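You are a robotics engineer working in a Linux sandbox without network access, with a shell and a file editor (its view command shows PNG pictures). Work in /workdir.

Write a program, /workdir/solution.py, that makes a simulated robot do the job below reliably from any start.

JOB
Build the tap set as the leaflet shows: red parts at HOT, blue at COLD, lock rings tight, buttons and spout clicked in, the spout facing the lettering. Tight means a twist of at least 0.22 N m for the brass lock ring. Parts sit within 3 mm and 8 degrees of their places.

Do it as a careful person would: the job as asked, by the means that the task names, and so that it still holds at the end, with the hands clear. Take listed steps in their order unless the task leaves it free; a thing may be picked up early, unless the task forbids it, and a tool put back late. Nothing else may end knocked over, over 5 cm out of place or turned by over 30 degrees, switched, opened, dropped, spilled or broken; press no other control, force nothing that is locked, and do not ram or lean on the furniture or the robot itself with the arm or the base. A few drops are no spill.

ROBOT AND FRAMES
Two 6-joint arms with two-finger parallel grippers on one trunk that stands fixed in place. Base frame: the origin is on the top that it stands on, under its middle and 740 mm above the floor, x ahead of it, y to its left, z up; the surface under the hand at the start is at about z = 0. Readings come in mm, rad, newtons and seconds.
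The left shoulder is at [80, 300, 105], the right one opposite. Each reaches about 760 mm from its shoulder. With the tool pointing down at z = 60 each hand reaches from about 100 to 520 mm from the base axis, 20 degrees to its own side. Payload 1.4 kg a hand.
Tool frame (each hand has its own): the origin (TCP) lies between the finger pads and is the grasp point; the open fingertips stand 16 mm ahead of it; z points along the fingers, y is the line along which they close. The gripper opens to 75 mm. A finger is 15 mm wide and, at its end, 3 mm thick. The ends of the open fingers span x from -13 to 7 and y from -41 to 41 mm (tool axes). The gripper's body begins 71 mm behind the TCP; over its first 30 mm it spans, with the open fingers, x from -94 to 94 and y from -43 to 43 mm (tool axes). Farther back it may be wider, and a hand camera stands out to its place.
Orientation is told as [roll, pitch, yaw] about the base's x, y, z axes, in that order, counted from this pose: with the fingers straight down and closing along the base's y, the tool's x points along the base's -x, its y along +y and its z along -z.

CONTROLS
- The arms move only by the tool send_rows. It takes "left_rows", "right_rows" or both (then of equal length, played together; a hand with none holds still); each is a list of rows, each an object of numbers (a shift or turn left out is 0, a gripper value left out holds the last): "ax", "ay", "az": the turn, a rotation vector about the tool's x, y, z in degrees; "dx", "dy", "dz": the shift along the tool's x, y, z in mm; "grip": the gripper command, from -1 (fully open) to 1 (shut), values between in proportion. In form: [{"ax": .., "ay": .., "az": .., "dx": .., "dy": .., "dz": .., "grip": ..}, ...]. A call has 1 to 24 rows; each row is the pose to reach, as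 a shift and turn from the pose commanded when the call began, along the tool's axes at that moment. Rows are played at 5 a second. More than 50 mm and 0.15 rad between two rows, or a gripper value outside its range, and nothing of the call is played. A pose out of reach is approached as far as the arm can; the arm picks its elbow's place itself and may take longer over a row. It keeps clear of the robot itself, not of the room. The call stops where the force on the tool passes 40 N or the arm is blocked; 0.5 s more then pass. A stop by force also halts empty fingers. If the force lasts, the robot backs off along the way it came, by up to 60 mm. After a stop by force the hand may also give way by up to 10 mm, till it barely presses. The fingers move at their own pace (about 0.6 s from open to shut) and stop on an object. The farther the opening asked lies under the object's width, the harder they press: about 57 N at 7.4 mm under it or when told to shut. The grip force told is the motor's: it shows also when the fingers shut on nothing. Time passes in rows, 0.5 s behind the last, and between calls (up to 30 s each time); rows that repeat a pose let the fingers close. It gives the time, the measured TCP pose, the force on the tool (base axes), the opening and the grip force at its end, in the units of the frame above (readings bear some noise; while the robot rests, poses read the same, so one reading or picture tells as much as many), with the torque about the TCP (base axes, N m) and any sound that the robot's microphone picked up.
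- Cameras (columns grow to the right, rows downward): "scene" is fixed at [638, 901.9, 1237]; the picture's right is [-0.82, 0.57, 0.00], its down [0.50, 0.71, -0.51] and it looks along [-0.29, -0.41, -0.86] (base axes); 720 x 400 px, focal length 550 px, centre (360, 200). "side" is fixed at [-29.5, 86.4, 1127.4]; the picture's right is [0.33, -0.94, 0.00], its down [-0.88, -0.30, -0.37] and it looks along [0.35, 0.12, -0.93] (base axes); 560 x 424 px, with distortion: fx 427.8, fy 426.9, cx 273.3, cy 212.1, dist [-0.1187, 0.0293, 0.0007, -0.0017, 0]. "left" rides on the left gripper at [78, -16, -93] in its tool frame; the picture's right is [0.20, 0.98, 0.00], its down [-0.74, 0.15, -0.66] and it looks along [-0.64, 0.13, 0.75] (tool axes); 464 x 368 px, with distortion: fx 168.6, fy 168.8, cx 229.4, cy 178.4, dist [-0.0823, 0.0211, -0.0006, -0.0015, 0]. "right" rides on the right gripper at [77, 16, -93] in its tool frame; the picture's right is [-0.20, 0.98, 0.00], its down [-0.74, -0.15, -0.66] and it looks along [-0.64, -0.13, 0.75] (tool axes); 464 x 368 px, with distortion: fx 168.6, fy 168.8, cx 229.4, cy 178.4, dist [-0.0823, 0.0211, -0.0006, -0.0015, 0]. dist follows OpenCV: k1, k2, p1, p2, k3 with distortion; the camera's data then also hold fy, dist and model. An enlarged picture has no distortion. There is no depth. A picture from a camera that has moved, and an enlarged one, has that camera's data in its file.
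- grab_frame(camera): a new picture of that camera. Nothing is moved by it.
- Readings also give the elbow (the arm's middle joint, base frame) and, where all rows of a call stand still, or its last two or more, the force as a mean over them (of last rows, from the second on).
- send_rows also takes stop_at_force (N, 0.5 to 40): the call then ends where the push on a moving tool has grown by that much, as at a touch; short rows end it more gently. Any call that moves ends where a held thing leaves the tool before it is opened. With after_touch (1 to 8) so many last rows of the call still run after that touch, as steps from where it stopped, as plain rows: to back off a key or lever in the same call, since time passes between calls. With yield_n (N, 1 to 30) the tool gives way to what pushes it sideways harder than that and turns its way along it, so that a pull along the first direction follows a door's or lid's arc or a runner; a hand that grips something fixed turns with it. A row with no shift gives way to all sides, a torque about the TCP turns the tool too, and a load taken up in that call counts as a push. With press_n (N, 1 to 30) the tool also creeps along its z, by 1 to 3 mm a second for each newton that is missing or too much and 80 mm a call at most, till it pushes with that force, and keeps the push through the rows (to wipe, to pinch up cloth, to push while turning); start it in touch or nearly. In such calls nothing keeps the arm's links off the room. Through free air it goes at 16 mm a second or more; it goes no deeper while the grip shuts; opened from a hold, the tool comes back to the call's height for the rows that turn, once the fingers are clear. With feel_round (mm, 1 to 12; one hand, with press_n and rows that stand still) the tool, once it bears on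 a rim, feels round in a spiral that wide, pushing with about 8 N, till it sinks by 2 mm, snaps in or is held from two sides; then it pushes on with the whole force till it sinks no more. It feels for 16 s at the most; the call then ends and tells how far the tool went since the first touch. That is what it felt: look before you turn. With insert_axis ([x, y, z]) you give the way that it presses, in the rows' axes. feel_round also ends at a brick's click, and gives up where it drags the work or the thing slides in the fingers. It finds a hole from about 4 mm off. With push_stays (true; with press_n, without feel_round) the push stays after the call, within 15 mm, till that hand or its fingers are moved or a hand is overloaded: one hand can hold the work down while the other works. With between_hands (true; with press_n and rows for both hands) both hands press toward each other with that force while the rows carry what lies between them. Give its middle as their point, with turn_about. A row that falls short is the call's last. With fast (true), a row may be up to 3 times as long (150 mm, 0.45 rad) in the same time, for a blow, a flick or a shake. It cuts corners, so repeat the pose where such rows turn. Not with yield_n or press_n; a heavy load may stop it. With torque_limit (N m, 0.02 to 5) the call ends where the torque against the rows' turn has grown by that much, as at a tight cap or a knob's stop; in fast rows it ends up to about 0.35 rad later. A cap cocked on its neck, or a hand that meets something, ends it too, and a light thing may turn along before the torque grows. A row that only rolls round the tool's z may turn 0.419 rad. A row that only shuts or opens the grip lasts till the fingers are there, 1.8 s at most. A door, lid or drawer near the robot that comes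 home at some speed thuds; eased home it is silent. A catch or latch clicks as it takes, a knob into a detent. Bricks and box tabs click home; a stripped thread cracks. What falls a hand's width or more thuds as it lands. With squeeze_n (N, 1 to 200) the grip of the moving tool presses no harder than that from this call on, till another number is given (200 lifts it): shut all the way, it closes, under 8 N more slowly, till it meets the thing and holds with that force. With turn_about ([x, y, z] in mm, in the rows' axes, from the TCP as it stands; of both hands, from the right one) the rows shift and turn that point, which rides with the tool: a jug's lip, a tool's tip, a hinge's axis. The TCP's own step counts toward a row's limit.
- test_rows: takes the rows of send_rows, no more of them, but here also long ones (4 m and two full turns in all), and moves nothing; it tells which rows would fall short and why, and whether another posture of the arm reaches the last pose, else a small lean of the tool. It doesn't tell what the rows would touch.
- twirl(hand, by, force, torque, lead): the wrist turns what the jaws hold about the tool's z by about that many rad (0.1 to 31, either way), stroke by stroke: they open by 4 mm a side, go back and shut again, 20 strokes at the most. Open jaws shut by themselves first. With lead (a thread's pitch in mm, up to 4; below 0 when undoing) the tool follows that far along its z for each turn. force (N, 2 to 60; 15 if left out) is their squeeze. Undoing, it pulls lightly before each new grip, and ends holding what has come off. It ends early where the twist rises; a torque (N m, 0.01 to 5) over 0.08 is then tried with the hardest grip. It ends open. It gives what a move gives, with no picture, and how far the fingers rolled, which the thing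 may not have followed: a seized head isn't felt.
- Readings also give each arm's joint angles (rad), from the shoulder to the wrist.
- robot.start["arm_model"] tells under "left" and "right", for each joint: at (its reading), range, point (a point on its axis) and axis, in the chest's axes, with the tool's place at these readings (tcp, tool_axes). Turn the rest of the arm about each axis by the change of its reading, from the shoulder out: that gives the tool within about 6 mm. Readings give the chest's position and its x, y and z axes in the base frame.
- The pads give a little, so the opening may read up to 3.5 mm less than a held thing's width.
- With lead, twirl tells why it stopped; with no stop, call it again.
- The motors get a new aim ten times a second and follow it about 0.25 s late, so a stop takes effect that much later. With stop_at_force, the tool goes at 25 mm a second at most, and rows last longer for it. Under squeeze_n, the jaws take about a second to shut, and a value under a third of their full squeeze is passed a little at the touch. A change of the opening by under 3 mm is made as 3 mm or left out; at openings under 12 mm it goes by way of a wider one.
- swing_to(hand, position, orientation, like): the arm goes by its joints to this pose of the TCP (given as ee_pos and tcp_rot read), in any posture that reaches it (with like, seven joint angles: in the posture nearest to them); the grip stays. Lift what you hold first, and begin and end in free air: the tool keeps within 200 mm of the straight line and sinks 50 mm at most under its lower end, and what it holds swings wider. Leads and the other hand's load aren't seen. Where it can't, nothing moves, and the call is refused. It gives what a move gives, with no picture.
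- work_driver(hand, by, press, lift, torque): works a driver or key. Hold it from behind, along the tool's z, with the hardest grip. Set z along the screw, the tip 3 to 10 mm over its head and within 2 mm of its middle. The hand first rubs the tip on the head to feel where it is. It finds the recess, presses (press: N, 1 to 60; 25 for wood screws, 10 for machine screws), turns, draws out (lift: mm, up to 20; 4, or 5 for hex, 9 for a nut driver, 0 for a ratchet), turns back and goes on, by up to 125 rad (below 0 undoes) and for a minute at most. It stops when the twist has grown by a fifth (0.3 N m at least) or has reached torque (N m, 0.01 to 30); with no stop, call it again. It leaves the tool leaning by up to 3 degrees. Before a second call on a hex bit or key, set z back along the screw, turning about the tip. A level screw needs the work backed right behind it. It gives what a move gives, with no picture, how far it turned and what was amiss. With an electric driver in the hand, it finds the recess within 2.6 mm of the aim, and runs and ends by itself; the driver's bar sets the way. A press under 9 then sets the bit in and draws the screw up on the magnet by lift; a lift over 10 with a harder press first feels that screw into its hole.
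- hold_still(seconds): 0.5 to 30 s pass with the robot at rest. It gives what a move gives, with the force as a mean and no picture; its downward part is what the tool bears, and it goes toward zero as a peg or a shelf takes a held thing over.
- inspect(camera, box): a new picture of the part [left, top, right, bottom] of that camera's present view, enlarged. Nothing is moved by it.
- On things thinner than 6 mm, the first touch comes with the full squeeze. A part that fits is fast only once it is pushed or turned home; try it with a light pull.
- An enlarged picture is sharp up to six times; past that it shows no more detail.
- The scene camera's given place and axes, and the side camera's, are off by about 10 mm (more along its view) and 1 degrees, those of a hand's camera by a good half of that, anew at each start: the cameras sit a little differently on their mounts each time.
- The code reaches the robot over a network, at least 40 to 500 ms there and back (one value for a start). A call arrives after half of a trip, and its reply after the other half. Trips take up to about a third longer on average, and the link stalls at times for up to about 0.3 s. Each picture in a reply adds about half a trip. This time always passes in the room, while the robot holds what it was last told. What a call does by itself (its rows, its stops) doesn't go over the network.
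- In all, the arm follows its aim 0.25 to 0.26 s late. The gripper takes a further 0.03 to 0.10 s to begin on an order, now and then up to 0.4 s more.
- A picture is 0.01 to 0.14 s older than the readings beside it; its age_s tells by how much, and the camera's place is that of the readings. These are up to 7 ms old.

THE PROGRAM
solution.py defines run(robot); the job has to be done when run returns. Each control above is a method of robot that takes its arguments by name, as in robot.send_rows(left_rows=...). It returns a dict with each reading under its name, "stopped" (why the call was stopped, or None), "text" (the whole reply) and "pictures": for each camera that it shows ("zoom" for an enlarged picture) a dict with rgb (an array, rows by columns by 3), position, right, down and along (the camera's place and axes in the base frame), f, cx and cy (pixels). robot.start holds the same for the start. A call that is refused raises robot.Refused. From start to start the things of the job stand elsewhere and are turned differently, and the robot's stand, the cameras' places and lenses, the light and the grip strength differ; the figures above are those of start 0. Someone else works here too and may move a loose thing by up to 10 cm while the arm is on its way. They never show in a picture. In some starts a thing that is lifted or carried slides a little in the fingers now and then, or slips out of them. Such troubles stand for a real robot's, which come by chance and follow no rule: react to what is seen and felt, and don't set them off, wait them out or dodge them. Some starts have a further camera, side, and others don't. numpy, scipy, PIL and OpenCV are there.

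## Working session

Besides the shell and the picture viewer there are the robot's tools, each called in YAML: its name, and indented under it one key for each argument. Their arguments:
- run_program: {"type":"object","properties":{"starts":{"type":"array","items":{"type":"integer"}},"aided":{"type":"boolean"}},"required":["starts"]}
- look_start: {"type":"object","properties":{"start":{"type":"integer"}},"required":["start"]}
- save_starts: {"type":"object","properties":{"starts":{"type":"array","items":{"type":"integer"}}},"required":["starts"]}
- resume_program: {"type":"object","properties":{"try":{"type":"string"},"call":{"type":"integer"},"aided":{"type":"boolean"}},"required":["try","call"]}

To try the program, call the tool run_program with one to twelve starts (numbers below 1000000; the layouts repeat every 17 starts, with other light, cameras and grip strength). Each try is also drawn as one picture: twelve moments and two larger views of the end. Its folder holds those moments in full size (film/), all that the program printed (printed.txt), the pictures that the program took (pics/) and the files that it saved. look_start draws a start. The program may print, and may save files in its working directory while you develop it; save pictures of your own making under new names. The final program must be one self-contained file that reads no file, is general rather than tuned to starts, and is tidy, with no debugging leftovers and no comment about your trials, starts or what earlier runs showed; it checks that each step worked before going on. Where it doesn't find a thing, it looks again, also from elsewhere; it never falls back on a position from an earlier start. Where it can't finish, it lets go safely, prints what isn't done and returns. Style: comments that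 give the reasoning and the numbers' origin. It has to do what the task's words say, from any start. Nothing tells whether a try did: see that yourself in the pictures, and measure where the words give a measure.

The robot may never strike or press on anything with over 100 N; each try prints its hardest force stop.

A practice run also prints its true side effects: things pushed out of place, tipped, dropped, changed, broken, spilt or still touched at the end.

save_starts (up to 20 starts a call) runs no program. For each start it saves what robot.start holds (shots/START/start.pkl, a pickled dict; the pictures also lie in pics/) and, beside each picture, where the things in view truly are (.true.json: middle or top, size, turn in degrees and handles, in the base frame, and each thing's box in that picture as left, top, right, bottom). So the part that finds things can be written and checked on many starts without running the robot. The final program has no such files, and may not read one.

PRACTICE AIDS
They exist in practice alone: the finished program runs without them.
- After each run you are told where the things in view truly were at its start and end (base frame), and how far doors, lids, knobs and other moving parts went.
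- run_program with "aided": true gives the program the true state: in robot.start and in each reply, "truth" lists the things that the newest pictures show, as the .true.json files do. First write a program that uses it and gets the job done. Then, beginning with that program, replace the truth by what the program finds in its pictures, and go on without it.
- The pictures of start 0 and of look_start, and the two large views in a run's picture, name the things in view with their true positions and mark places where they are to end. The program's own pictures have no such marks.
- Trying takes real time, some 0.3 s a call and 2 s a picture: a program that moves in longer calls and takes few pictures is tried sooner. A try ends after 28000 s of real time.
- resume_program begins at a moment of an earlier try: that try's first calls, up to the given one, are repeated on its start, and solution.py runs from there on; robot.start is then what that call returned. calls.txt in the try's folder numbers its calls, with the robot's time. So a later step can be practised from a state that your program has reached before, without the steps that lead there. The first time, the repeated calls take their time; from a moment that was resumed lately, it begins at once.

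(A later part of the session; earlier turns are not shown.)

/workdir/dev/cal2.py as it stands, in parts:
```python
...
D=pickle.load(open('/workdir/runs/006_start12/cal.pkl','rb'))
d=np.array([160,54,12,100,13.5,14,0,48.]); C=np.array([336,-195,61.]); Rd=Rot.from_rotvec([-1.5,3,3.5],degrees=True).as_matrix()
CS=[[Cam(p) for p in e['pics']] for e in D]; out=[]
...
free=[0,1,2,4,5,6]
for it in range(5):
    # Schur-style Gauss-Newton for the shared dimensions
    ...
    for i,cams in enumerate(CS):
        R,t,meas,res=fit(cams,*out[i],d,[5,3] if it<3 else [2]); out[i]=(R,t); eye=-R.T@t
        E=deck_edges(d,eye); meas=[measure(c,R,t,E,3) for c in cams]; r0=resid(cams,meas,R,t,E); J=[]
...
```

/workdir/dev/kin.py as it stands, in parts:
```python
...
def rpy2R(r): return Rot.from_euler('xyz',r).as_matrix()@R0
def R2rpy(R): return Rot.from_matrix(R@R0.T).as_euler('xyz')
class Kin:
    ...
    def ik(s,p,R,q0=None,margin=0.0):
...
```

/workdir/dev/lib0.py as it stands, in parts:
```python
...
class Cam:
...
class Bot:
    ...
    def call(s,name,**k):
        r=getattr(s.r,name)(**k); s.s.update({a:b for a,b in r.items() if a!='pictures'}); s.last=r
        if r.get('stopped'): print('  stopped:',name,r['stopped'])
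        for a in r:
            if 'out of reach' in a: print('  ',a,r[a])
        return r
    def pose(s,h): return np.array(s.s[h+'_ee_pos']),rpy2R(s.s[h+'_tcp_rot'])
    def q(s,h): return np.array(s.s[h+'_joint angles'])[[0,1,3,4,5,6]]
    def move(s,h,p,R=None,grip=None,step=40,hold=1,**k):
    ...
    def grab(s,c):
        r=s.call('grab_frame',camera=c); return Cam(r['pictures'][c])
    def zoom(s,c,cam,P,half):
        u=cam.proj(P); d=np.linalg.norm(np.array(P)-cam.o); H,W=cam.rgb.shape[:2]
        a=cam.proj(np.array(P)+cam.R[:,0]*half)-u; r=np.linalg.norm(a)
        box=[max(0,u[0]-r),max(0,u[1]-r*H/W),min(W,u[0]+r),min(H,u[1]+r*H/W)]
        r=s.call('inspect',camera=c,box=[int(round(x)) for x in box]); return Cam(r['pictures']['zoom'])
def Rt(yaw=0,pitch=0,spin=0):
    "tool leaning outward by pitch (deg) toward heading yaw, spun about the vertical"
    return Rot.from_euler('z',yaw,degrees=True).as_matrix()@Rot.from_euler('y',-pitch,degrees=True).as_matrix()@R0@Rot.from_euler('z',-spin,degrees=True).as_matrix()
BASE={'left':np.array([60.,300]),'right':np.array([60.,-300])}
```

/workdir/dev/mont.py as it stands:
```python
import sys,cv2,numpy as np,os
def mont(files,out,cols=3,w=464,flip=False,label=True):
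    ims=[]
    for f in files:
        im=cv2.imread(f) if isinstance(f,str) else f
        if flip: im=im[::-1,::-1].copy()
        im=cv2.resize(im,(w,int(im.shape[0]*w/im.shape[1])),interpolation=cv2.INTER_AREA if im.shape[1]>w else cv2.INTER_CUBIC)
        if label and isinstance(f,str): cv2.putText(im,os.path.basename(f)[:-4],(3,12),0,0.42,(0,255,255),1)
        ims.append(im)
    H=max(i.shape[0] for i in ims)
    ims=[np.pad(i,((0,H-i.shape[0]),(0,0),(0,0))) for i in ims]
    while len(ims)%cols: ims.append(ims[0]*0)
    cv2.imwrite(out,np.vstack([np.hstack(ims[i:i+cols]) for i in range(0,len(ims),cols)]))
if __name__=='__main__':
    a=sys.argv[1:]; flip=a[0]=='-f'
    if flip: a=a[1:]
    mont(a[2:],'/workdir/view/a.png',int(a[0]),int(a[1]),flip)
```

View /workdir/view/a.png

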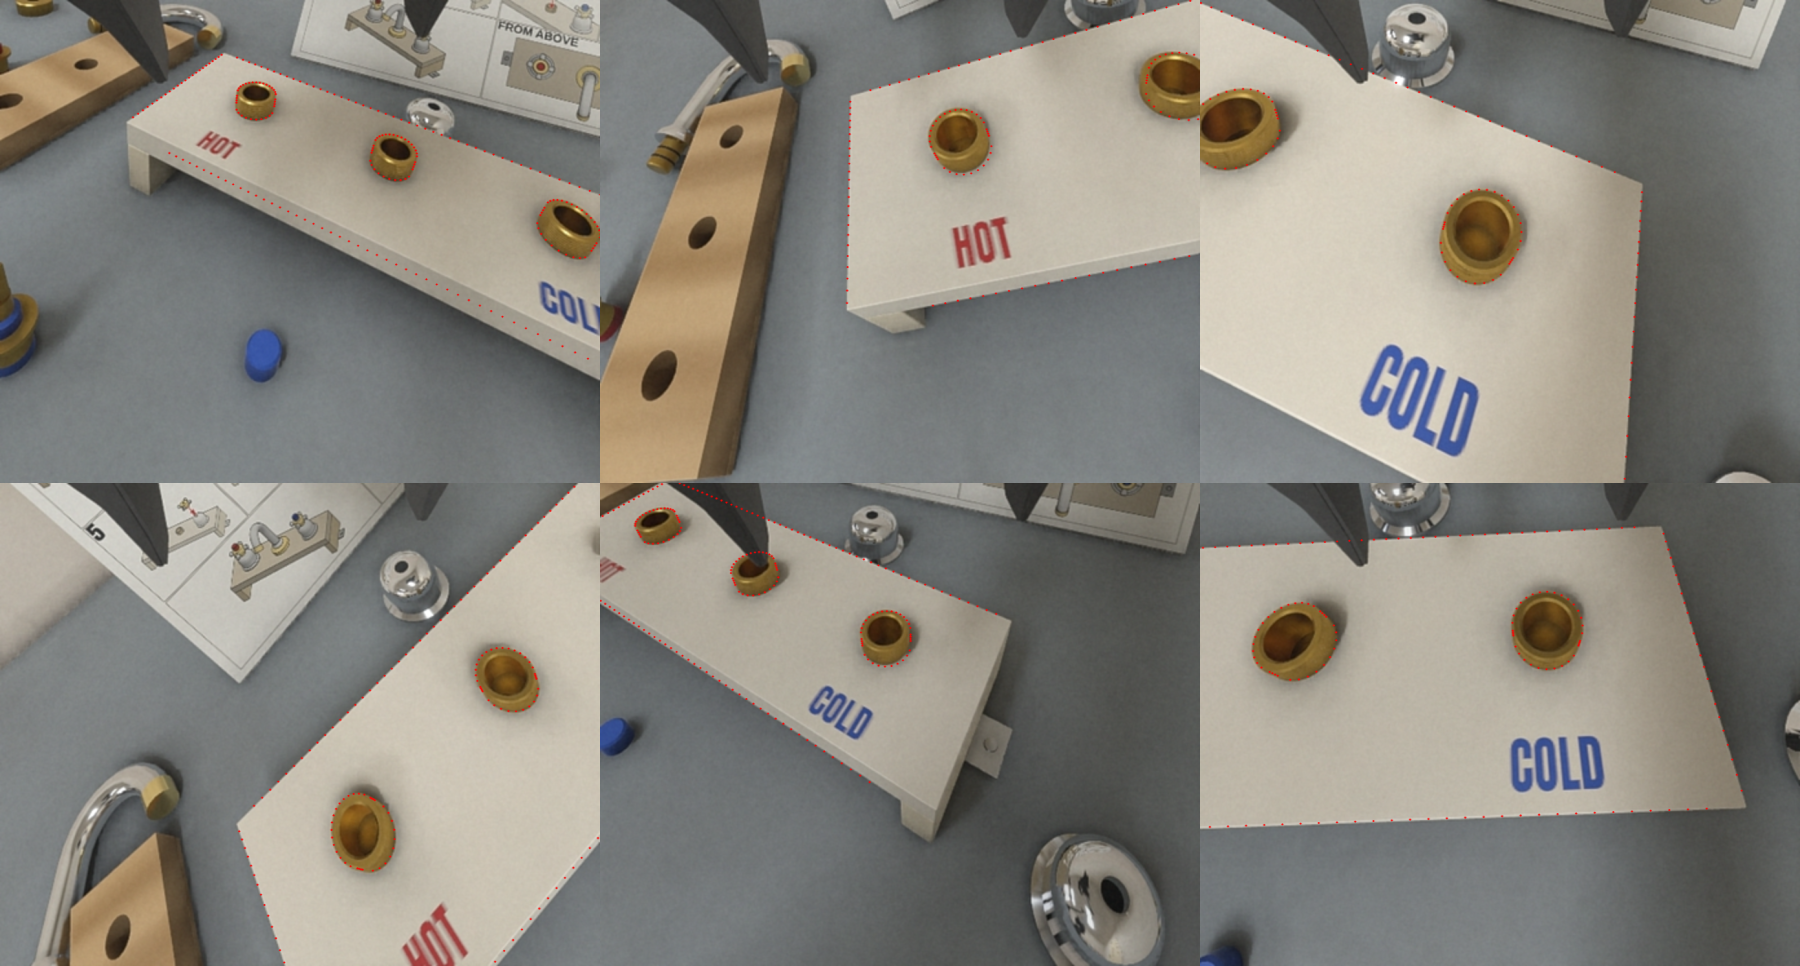

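```bash
cd /workdir/dev; sed -i 's/d=np.array(\[160,54,12,100,13.5,14,0,48.\]); C=np.array(\[336,-195,61.\]); Rd=Rot.from_rotvec(\[-1.5,3,3.5\]/d=np.array([160,55,13,100,13.5,12,6,48.]); C=np.array([327,-195,66.]); Rd=Rot.from_rotvec([-.5,0.5,4.4]/; s/\[5,3\] if it<3 else \[2\]/[14,8,3] if it<6 else [2]/; s/for it in range(5)/for it in range(9)/' cal2.py; python3 cal2.py
```

```text
[[292.86021105 234.78737299]
 [350.81320671 221.78993162]
 [374.42824466 149.72967117]
 [362.70749454 180.94829418]]
[159.5   54.03  16.4  100.    13.45  11.96   5.03  48.  ] 0.8259294960011967
[159.36  53.67  17.83 100.    13.43  11.97   4.62  48.  ] 0.8884624727496684
[159.33  53.6   18.14 100.    13.42  11.99   4.5   48.  ] 0.9345525445944758
[159.32  53.58  18.23 100.    13.41  12.01   4.46  48.  ] 0.9359574656324309
[159.32  53.57  18.25 100.    13.41  12.02   4.44  48.  ] 0.9369627106589147
[159.32  53.57  18.26 100.    13.41  12.02   4.44  48.  ] 0.9365855632140108
[159.32  53.57  18.26 100.    13.41  12.03   4.43  48.  ] 0.9369942895892582
[159.32  53.57  18.26 100.    13.41  12.03   4.43  48.  ] 0.9374924702924834
[159.32  53.57  18.26 100.    13.41  12.03   4.43  48.  ] 0.9367914042999478
0 367 0.92 0.08 [-1.3  1.4  4.3] [ 320.8 -195.2   62.4]
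1 370 0.9 0.27 [-0.8  1.3  4.4] [ 332.2 -195.5   67.9]
2 528 0.91 0.06 [-1.3  0.6  4.3] [ 328.  -193.4   64.8]
3 584 0.94 0.07 [-0.5  1.2  4.2] [ 328.5 -194.9   66. ]
4 573 0.93 0.08 [-0.1 -0.7  4.4] [ 332.3 -191.9   69.6]
5 415 0.98 0.1 [-0.2 -0.9  4.3] [ 330.6 -194.7   68.9]
6 490 0.97 0.08 [ 0.4 -0.7  4.6] [ 338.7 -196.2   67.9]
7 556 0.96 0.07 [-0.4 -0.4  4.6] [ 333.5 -195.8   67.3]
8 478 0.95 0.06 [-0.9  0.9  4.4] [ 331.3 -197.2   67. ]
9 338 0.94 0.08 [-0.4  0.5  4.3] [ 322.5 -200.5   65.8]
10 510 0.95 0.06 [-1.2 -0.8  4.2] [ 326.1 -197.7   65.4]
11 405 0.94 0.08 [-1.   1.8  4.1] [ 326.  -190.8   64.2]
12 451 0.95 0.09 [ 0.9 -1.7  4.2] [ 333.5 -201.8   66.7]
13 487 0.95 0.08 [-0.7 -1.4  4.4] [ 335.  -200.3   67.6]
14 386 0.96 0.07 [-1.6  0.8  4.1] [ 321.6 -196.1   62.4]
15 526 0.92 0.08 [ 0.1 -0.5  4.6] [ 331.1 -189.9   68.9]
16 389 0.95 0.09 [ 0.8 -0.3  4.7] [ 337.1 -195.    68.3]
17 662 0.94 0.08 [-0.3  0.5  4.7] [ 332.5 -193.3   67.4]
18 416 0.9 0.07 [-0.   0.9  4.3] [ 330.1 -194.1   66.9]
19 375 0.85 0.06 [-0.7 -0.7  4.4] [ 329.6 -196.9   66.2]
20 477 0.93 0.13 [-0.4 -0.4  4.4] [ 322.3 -199.6   65.9]
21 359 0.91 0.08 [ 0.  -0.1  4.7] [ 325.8 -199.7   66.8]
22 520 0.96 0.06 [-0.5  0.5  4.5] [ 328.3 -196.5   66.1]
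23 438 0.94 0.08 [0.2 1.2 4.6] [ 328.9 -196.4   66.7]
24 297 0.94 0.15 [ 0.1 -1.4  4.3] [ 329.4 -199.2   67.7]
25 458 0.95 0.07 [-0.9 -1.2  4.5] [ 327.6 -202.1   64.4]
26 535 0.96 0.11 [-0.  -0.3  4.6] [ 338.8 -195.2   69. ]
27 462 0.97 0.08 [-0.8  0.   4.4] [ 320.7 -199.5   64.5]
28 563 0.98 0.07 [-0.7  1.2  4.3] [ 325.4 -195.8   64.9]
29 591 0.91 0.08 [0.3 1.  4.7] [ 335.3 -188.7   67.3]
30 475 0.92 0.09 [-0.8  1.5  4.1] [ 334.  -192.3   67. ]
31 479 0.96 0.09 [ 0.9 -0.2  4.4] [ 324.3 -198.1   69.5]
32 453 0.96 0.06 [-0.2  0.9  4.5] [ 325.  -195.3   65.9]
33 674 0.94 0.06 [-0.3  0.7  4.6] [ 329.2 -191.1   66.3]
34 616 0.94 0.07 [0.1 0.1 4.5] [ 325.6 -191.3   67.5]
35 356 0.79 0.12 [-1.  -0.9  4.1] [ 328.5 -191.9   68.7]
36 422 0.94 0.06 [-1.3 -0.3  4.4] [ 329.6 -200.2   65.3]
37 357 0.92 0.09 [-0.2  0.7  4.7] [ 334.6 -194.1   68.5]
38 402 0.98 0.1 [-0.5 -1.   4.4] [ 324.8 -196.4   67.2]
39 383 0.92 0.3 [-0.4  1.6  4.6] [ 333.8 -192.5   68. ]
40 463 0.92 0.06 [-0.4  2.1  4.4] [ 323.  -185.8   62.1]
41 384 0.98 0.09 [ 0.1 -0.7  4.4] [ 327.2 -195.1   68.5]
42 518 0.94 0.05 [-1.   0.1  4.4] [ 331.5 -197.8   66.6]
43 452 0.89 0.06 [-1.3  1.3  4. ] [ 323.4 -192.6   62.5]
44 293 0.97 0.14 [ 0.9 -0.4  4.3] [ 330.  -194.6   69.4]
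45 455 0.96 0.06 [-1.2 -0.4  4.5] [ 330.7 -198.7   66.9]
46 549 0.91 0.06 [-0.9 -0.2  4.6] [ 329.2 -191.3   67.2]
47 357 0.95 0.09 [-1.   1.1  4.3] [ 323.2 -192.7   63.9]
48 507 0.96 0.1 [-0.3 -0.   4.7] [ 326.  -197.1   65.7]
49 402 0.95 0.09 [ 0.8 -1.1  4. ] [ 327.  -200.5   68.3]
```

```bash
cd /workdir/dev; cat > cal3.py <<'E'
from cal1 import *
np.set_printoptions(suppress=True,linewidth=200,precision=2)
D=pickle.load(open('/workdir/runs/006_start12/cal.pkl','rb')); d,out,st=pickle.load(open('cal1.pkl','rb'))
s0=pickle.load(open('/workdir/shots/12/start.pkl','rb')); K=Kin(s0['arm_model']['right'],np.array([0,0,105.]))
Q=np.array([e['s']['right_joint angles'] for e in D])[:,[0,1,3,4,5,6]]
P=np.array([e['s']['right_ee_pos'] for e in D]); RR=np.array([rpy2R(e['s']['right_tcp_rot']) for e in D])
cams=[Cam(e['pics'][0]) for e in D]
m=np.array([np.r_[R.T@(c.o-p),Rot.from_matrix(R.T@c.R).as_rotvec(degrees=True)] for c,p,R in zip(cams,P,RR)]); print('mount',m.mean(0),m.std(0))
e=np.array([np.r_[K.fk(q)[0]-p,Rot.from_matrix(K.fk(q)[1]@R.T).as_rotvec(degrees=True)] for q,p,R in zip(Q,P,RR)]); print('fk-read',e.mean(0),e.std(0))
F=[K.fk(q,True) for q in Q]
def tau(f):
    p,R,Pt,A=f; cm=[(Pt[1]+Pt[2])/2,(Pt[2]+Pt[3])/2,Pt[4],p-R[:,2]*110]; ms=[1.2,1.0,0.4,0.9]; first=[1,2,3,5]
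    return np.array([sum(A[j]@np.cross(c-Pt[j],[0,0,-9.81*mm])/1000 for c,mm,fi in zip(cm,ms,first) if fi>=j) for j in range(6)])
TAU=np.array([tau(f) for f in F]); print('tau',TAU.mean(0),TAU.std(0))
DQ=np.sign(np.diff(Q,axis=0,prepend=Q[:1]))
def model(x,i,basis):
    p,R,Pt,A=F[i]; dq=np.radians(basis[i]@x[13:]); 
    p2,R2=K.fk(Q[i]+dq); dR=R2@R.T; c=cams[i]
    Rc=dR@c.R@Rot.from_rotvec(x[0:3],degrees=True).as_matrix(); o=p2+(P[i]-p)+dR@(c.o-P[i]+RR[i]@x[3:6])
    Rd=Rot.from_rotvec(x[6:9],degrees=True).as_matrix()
    Rm,tm=out[i]
    return np.r_[Rot.from_matrix(Rc@Rm@Rd.T).as_rotvec(degrees=True)*4,(o+Rc@tm*(1+x[12]/100)-x[9:12])]
I=np.eye(6)
def B(*terms): return [np.hstack([t(i) for t in terms]) for i in range(50)]
off=lambda i:I[:,1:5]
flex=lambda i:np.diag(TAU[i])[:,1:5]
lash=lambda i:np.diag(DQ[i])
gain=lambda i:np.diag(Q[i]-Q.mean(0))
sgn=lambda i:np.diag(np.tanh(TAU[i]/0.03))[:,3:5]
for name,b in dict(none=B(lambda i:I[:,:0]),off=B(off),flex=B(off,flex),lash=B(off,lash),gain=B(off,gain),flexlash=B(off,flex,lash),all=B(off,flex,lash,gain,sgn)).items():
    x0=np.zeros(13+b[0].shape[1]);x0[8]=4.4;x0[9:12]=[328,-195,66]
    s=least_squares(lambda x:np.concatenate([model(x,i,b) for i in range(50)]+[x[13:]*0.05]),x0,loss='soft_l1')
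    r=s.fun[:300].reshape(50,6); print(name,'rms deg',r[:,:3].std(0)/4,'mm',r[:,3:].std(0)); print('   mount',s.x[:6],'deck',s.x[6:13],'\n   ',s.x[13:])
E
python3 cal3.py
```

```text
mount [ 77.16  15.93 -93.03 -29.45 -36.27  96.77] [0.21 0.24 0.17 0.05 0.05 0.03]
fk-read [-0.   -0.03 -0.    0.01  0.01  0.  ] [0.22 0.2  0.23 0.05 0.06 0.06]
tau [ 0.    4.26  4.51  0.16  0.09 -0.02] [0.   1.44 0.2  0.21 0.17 0.07]
none rms deg [0.19 0.45 0.18] mm [0.8  0.7  0.72]
   mount [-0.1  -2.79  3.21 -4.34  3.77  8.12] deck [   0.58    0.3     0.4   334.72 -195.8    58.02    0.85] 
    []
off rms deg [0.16 0.32 0.14] mm [0.34 0.53 0.32]
   mount [-0.02 -2.72  3.59 -4.5   3.56  7.32] deck [  -0.07    0.74    0.04  334.07 -199.58   58.24    0.56] 
    [ 0.61 -0.48  0.61  0.85]
flex rms deg [0.07 0.23 0.13] mm [0.37 0.51 0.24]
   mount [ 0.4  -2.83  3.53 -4.5   3.28  9.41] deck [  -0.13    1.07    0.02  331.52 -200.49   54.61   -0.13] 
    [-0.38  0.39  0.05  0.78  0.13  0.    0.4   1.46]
lash rms deg [0.16 0.31 0.06] mm [0.31 0.31 0.22]
   mount [-0.01 -2.71  3.6  -5.12  3.52  8.11] deck [  -0.02    0.83    0.03  334.2  -199.35   58.52    0.14] 
    [ 0.68 -0.59  0.71  0.79 -0.13  0.   -0.02 -0.04 -0.05 -0.01]
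gain rms deg [0.08 0.25 0.1 ] mm [0.34 0.48 0.2 ]
   mount [-0.05 -2.71  3.68 -6.78  3.15  9.91] deck [  -0.14    1.18   -0.    329.62 -201.16   57.67   -1.53] 
    [ 0.01  0.61  0.61  0.82 -0.42  0.29 -0.79 -0.96 -0.9  -0.04]
flexlash rms deg [0.08 0.23 0.07] mm [0.31 0.33 0.26]
   mount [ 0.33 -2.82  3.55 -4.94  3.26  9.61] deck [  -0.09    1.07    0.01  332.03 -200.24   55.56   -0.38] 
    [-0.18  0.12  0.22  0.75  0.11  0.01  0.31  1.26 -0.1  -0.03 -0.03 -0.03 -0.03 -0.02]
all rms deg [0.08 0.22 0.06] mm [0.27 0.29 0.22]
   mount [ 0.25 -2.79  3.58 -5.86  3.2  10.78] deck [  -0.13    1.19   -0.    330.45 -200.84   57.27   -1.18] 
    [ 2.06 -2.38  0.73  0.76 -0.45  0.55  0.    1.06 -0.12 -0.03 -0.02 -0.03 -0.03 -0.02  0.03  3.74 -0.57 -0.45 -0.34 -0.01 -0.01 -0.01]
```

```bash
cd /workdir; cat > solution.py <<'E'
import sys; sys.path.insert(0,'/workdir/dev')
from lib0 import *
def run(robot):
    b=Bot(robot); D={}
    b.move('right',[300,-296,170],Rt(0,10)); b.move('left',[300,296,170],Rt(0,10))
    for g in (-1,0,1,-1):
        b.call('send_rows',left_rows=[dict(grip=g)]*3,right_rows=[dict(grip=g)]*3)
        for h in BASE:
            b.grab(h); raw=[b.last['pictures'][h]]
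            raw.append(b.call('inspect',camera=h,box=[152,120,312,250])['pictures']['zoom'])
            D[h,g]=dict(s=dict(b.s),pics=raw)
    pickle.dump(D,open('fing.pkl','wb'))
    b.move('right',[280,-150,170],Rt(0,10)); b.move('right',[280,-100,170],Rt(30,10))
    b.move('left',[250,150,210],Rt(-70,35))
    k=0
    for spin in (30,-60,75):
        b.move('right',[280,-100,150],Rt(spin,0))
        cam=b.grab('left'); z=b.zoom('left',cam,np.array([280,-100,200]),140); cv2.imwrite(f'f{k}.png',z.rgb[::-1,::-1,::-1]); k+=1
        z=b.zoom('left',cam,np.array([280,-100,160]),60); cv2.imwrite(f'f{k}.png',z.rgb[::-1,::-1,::-1]); k+=1
E
```

```text
(no output)
```

run_program:
  starts: [12]

```text
start 12: the program ran to its end; ended at 27 s after 37 calls; force stops 0; side effects: none; picture: runs/007_start12/film.png
truly, at the start (base frame, mm): red valve middle [312.0, 143.0, 38.0], turned -12.0 degrees; silver bell cover middle [295.0, -435.0, 19.0], turned -76.0 degrees; gold cross handle middle [411.0, -645.0, 11.0], turned 105.0 degrees; blue valve middle [184.0, -67.0, 38.0], turned 91.0 degrees; silver bell cover middle [450.0, -219.0, 19.0], turned -100.0 degrees; gold cross handle middle [315.0, -560.0, 11.0], turned 59.0 degrees; gold spout collar middle [163.0, 66.0, 7.0], turned -89.0 degrees; brass lock ring middle [180.0, 238.0, 8.0], turned 177.0 degrees; red button middle [185.0, -18.0, 6.0], turned 175.0 degrees; brass lock ring middle [413.0, 236.0, 8.0], turned -59.0 degrees; blue button middle [235.0, -171.0, 6.0], turned -6.0 degrees; silver spout middle [454.0, 78.0, 14.0], turned 164.0 degrees; tap set leaflet middle [631.0, -249.0, 133.0], turned -81.0 degrees; valve block middle [342.0, 69.0, 13.0], turned -92.0 degrees
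truly, at the end (base frame, mm): red valve middle [312.0, 143.0, 38.0], turned -12.0 degrees; silver bell cover middle [295.0, -435.0, 19.0], turned -76.0 degrees; gold cross handle middle [411.0, -645.0, 11.0], turned 105.0 degrees; blue valve middle [184.0, -67.0, 38.0], turned 91.0 degrees; silver bell cover middle [450.0, -219.0, 19.0], turned -100.0 degrees; gold cross handle middle [315.0, -560.0, 11.0], turned 59.0 degrees; gold spout collar middle [163.0, 66.0, 7.0], turned -89.0 degrees; brass lock ring middle [180.0, 238.0, 8.0], turned 177.0 degrees; red button middle [185.0, -18.0, 6.0], turned 175.0 degrees; brass lock ring middle [413.0, 236.0, 8.0], turned -59.0 degrees; blue button middle [235.0, -171.0, 6.0], turned -6.0 degrees; silver spout middle [454.0, 78.0, 14.0], turned 164.0 degrees; valve block middle [342.0, 69.0, 13.0], turned -92.0 degrees; tap set leaflet middle [631.0, -249.0, 133.0], turned -81.0 degrees
```

```bash
cd /workdir; python3 dev/mont.py 3 520 runs/007_start12/f[024].png runs/007_start12/f[135].png $(ls runs/007_start12/pics/*zoom.png | sed -n '2p;4p;6p')
```

```text
(no output)
```

View /workdir/view/a.png

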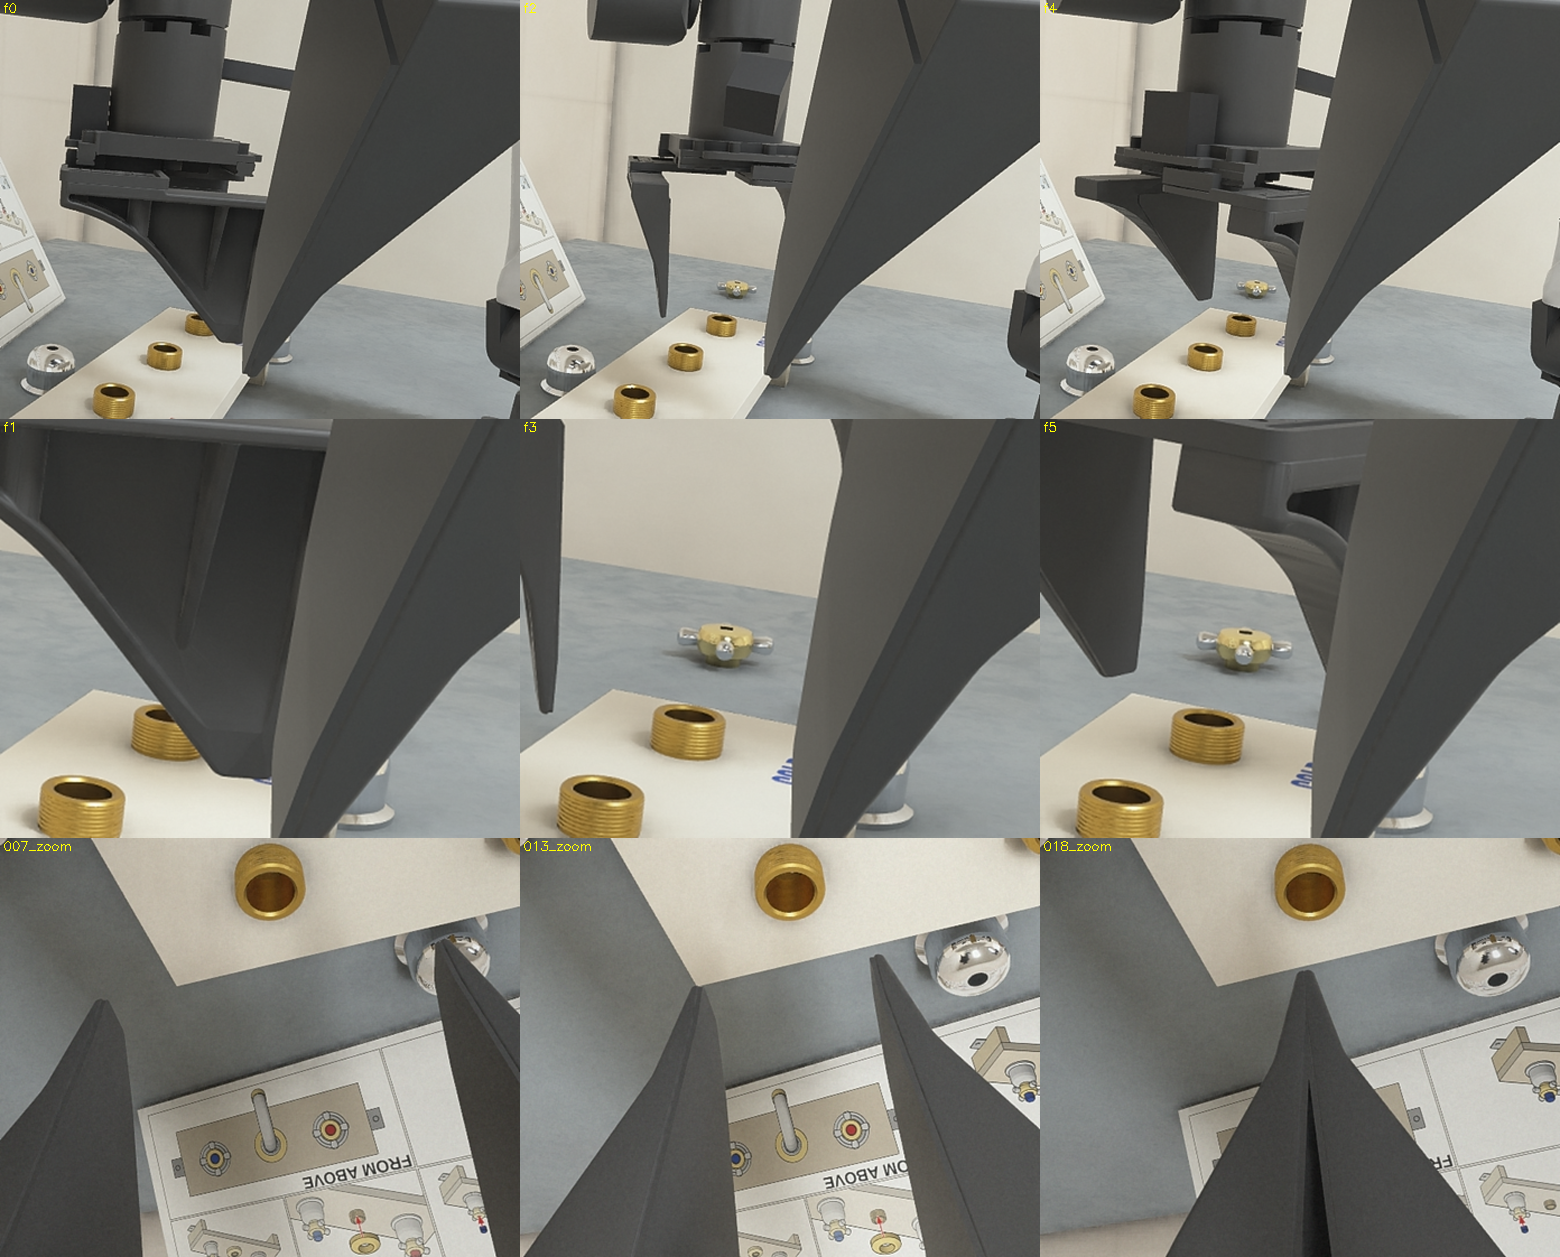

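```bash
cd /workdir; cat > solution.py <<'E'
import sys; sys.path.insert(0,'/workdir/dev')
from lib0 import *
np.set_printoptions(suppress=True,linewidth=200,precision=2)
def run(robot):
    b=Bot(robot); h='right'; K=b.K[h]
    b.move('left',[250,330,170],Rt(0,10))
    R=Rt(0,5); C=np.array([300,-280,140.])
    b.call('swing_to',hand=h,position=list(C),orientation=list(R2rpy(R)))
    def show(tag):
        p,Rm=b.pose(h); qc=K.ik(C,R,b.q(h))[0]
        print(tag,'t',b.s['clock'],'err',p-C,Rot.from_matrix(Rm@R.T).as_rotvec(degrees=True),'dq mrad',(b.q(h)-qc)*1000,'F',b.s[h+'_ft_force'])
    def step(d,n=2):
        C[:]+=d; e=R.T@np.array(d,float)
        b.call('send_rows',right_rows=[dict(dx=e[0],dy=e[1],dz=e[2])]*n); show(str(d))
    show('swing')
    for i in range(4): b.call('hold_still',seconds=1); show('hold')
    for ax in range(3):
        for d in (20,1,1,-1,-1,-1,-1,-1,-1,-1,-20,-.5,-.5,.5,.5,.5,.5,.5,.5):
            v=[0,0,0];v[ax]=d; step(v)
        for i in range(2): b.call('hold_still',seconds=2); show('hold')
E
```

```text
(no output)
```

run_program:
  starts: [12]

```text
start 12: the program ran to its end; ended at 81 s after 69 calls; force stops 0; side effects: none; picture: runs/008_start12/film.png
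truly, at the start (base frame, mm): red valve middle [312.0, 143.0, 38.0], turned -12.0 degrees; silver bell cover middle [295.0, -435.0, 19.0], turned -76.0 degrees; gold cross handle middle [411.0, -645.0, 11.0], turned 105.0 degrees; blue valve middle [184.0, -67.0, 38.0], turned 91.0 degrees; silver bell cover middle [450.0, -219.0, 19.0], turned -100.0 degrees; gold cross handle middle [315.0, -560.0, 11.0], turned 59.0 degrees; gold spout collar middle [163.0, 66.0, 7.0], turned -89.0 degrees; brass lock ring middle [180.0, 238.0, 8.0], turned 177.0 degrees; red button middle [185.0, -18.0, 6.0], turned 175.0 degrees; brass lock ring middle [413.0, 236.0, 8.0], turned -59.0 degrees; blue button middle [235.0, -171.0, 6.0], turned -6.0 degrees; silver spout middle [454.0, 78.0, 14.0], turned 164.0 degrees; tap set leaflet middle [631.0, -249.0, 133.0], turned -81.0 degrees; valve block middle [342.0, 69.0, 13.0], turned -92.0 degrees
truly, at the end (base frame, mm): red valve middle [312.0, 143.0, 38.0], turned -12.0 degrees; silver bell cover middle [295.0, -435.0, 19.0], turned -76.0 degrees; gold cross handle middle [411.0, -645.0, 11.0], turned 105.0 degrees; blue valve middle [184.0, -67.0, 38.0], turned 91.0 degrees; silver bell cover middle [450.0, -219.0, 19.0], turned -100.0 degrees; gold cross handle middle [315.0, -560.0, 11.0], turned 59.0 degrees; gold spout collar middle [163.0, 66.0, 7.0], turned -89.0 degrees; brass lock ring middle [180.0, 238.0, 8.0], turned 177.0 degrees; red button middle [185.0, -18.0, 6.0], turned 175.0 degrees; brass lock ring middle [413.0, 236.0, 8.0], turned -59.0 degrees; blue button middle [235.0, -171.0, 6.0], turned -6.0 degrees; silver spout middle [454.0, 78.0, 14.0], turned 164.0 degrees; valve block middle [342.0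, 69.0, 13.0], turned -92.0 degrees; tap set leaflet middle [631.0, -249.0, 133.0], turned -81.0 degrees
.3, -1.7]
[0, 0, 1] t 59.0 err [-1.  -0.4 -1.4] [-0.11  0.02 -0.01] dq mrad [-0.78 -2.59 10.36 -5.21  1.73 -0.66] F [-0.7, -0.5, -1.7]
[0, 0, 1] t 60.0 err [-0.3 -0.6 -1. ] [-0.11 -0.1  -0.01] dq mrad [-0.78 -3.15  7.9  -6.19  1.72 -0.66] F [-1.7, -0.7, -2.4]
[0, 0, -1] t 61.0 err [-0.3 -0.5  0. ] [-0.11 -0.1  -0.01] dq mrad [-0.78 -2.63  3.4  -2.22  1.72 -0.66] F [0.2, 0.3, 0.2]
[0, 0, -1] t 62.0 err [-0.3 -0.5  1. ] [-0.11 -0.1  -0.01] dq mrad [-0.78 -2.1  -1.11  1.76  1.72 -0.66] F [-0.2, -0.4, 0.2]
[0, 0, -1] t 63.0 err [ 0.4 -0.4  1.8] [-0.11 -0.33 -0.01] dq mrad [-0.78 -1.58 -5.6   2.73  1.72 -0.66] F [0.4, -1.2, 1.9]
[0, 0, -1] t 64.0 err [ 0.4 -0.8  2.8] [-0.11 -0.33 -0.12] dq mrad [ -2.78  -1.05 -10.11   6.7    1.72  -0.66] F [0.7, 0.2, 1.9]
[0, 0, -1] t 65.0 err [ 0.4 -0.3  2.4] [-0.11 -0.33 -0.01] dq mrad [-0.78 -0.58 -9.56  5.68  1.72  1.34] F [1.2, 0.3, 1.5]
[0, 0, -1] t 66.0 err [ 0.1 -0.1  2.2] [-0.11 -0.21 -0.01] dq mrad [-0.78 -0.12 -8.99  5.66  1.72  1.34] F [0.9, -0.5, 0.4]
[0, 0, -1] t 66.9 err [-0.1 -0.4  1.4] [-0.06 -0.1  -0.01] dq mrad [ 1.22  0.3  -4.4   4.64  1.72  1.34] F [1.5, -0.1, 1.2]
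[0, 0, -20] t 67.9 err [-0.2 -0.5 -0.5] [-0.11  0.3  -0.12] dq mrad [-0.78  4.16 -0.54  1.93  1.73 -0.65] F [3.4, 0.7, 1.8]
[0, 0, -0.5] t 68.9 err [-0.2 -0.5  0. ] [-0.11  0.3  -0.12] dq mrad [-0.78  4.22 -2.58  3.91  1.73 -0.65] F [3.1, 1.1, 0.5]
[0, 0, -0.5] t 69.9 err [-0.1 -0.3 -0.4] [-0.11  0.19 -0.01] dq mrad [-0.78  4.29 -2.64  1.9   1.72  1.34] F [2.4, 0.9, 1.2]
[0, 0, 0.5] t 70.9 err [-0.4 -0.2 -0.8] [-0.11  0.19 -0.01] dq mrad [ 1.22  2.23  0.4  -0.08  1.72  1.34] F [1.4, -0.2, 0.0]
[0, 0, 0.5] t 71.9 err [-0.4 -0.2 -1.3] [-0.11  0.19 -0.01] dq mrad [ 1.22  2.17  2.44 -2.05  1.72  1.34] F [0.9, -0.5, -0.3]
[0, 0, 0.5] t 72.9 err [-0.4 -0.5 -1.7] [-0.11  0.19 -0.12] dq mrad [-0.78  2.11  4.48 -4.03  1.72  1.34] F [0.9, 0.0, -1.8]
[0, 0, 0.5] t 73.9 err [-0.6 -0.6 -1.9] [-0.11  0.3  -0.12] dq mrad [-0.78  2.04  5.54 -2.03  1.72  1.34] F [-0.4, 0.1, -2.1]
[0, 0, 0.5] t 74.9 err [-0.6 -0.6 -2.4] [-0.11  0.3  -0.12] dq mrad [-0.78  1.98  7.58 -4.    1.72  1.34] F [-0.9, -0.2, -1.6]
[0, 0, 0.5] t 75.8 err [-0.5 -0.6 -2.8] [-0.11  0.3  -0.12] dq mrad [-0.78  1.92  9.62 -5.98  1.72  1.34] F [-1.2, -0.3, -2.1]
hold t 78.4 err [-0.4 -0.6 -2.7] [-0.11  0.3  -0.12] dq mrad [-0.78  1.92  9.62 -5.98  1.72  1.34] F [-1.7, 0.1, -1.5]
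hold t 81.0 err [-0.3 -0.6 -2.6] [-0.11  0.19 -0.12] dq mrad [-0.78  1.92  9.62 -5.98  1.72  1.34] F [-0.1, 0.1, -1.6]
```

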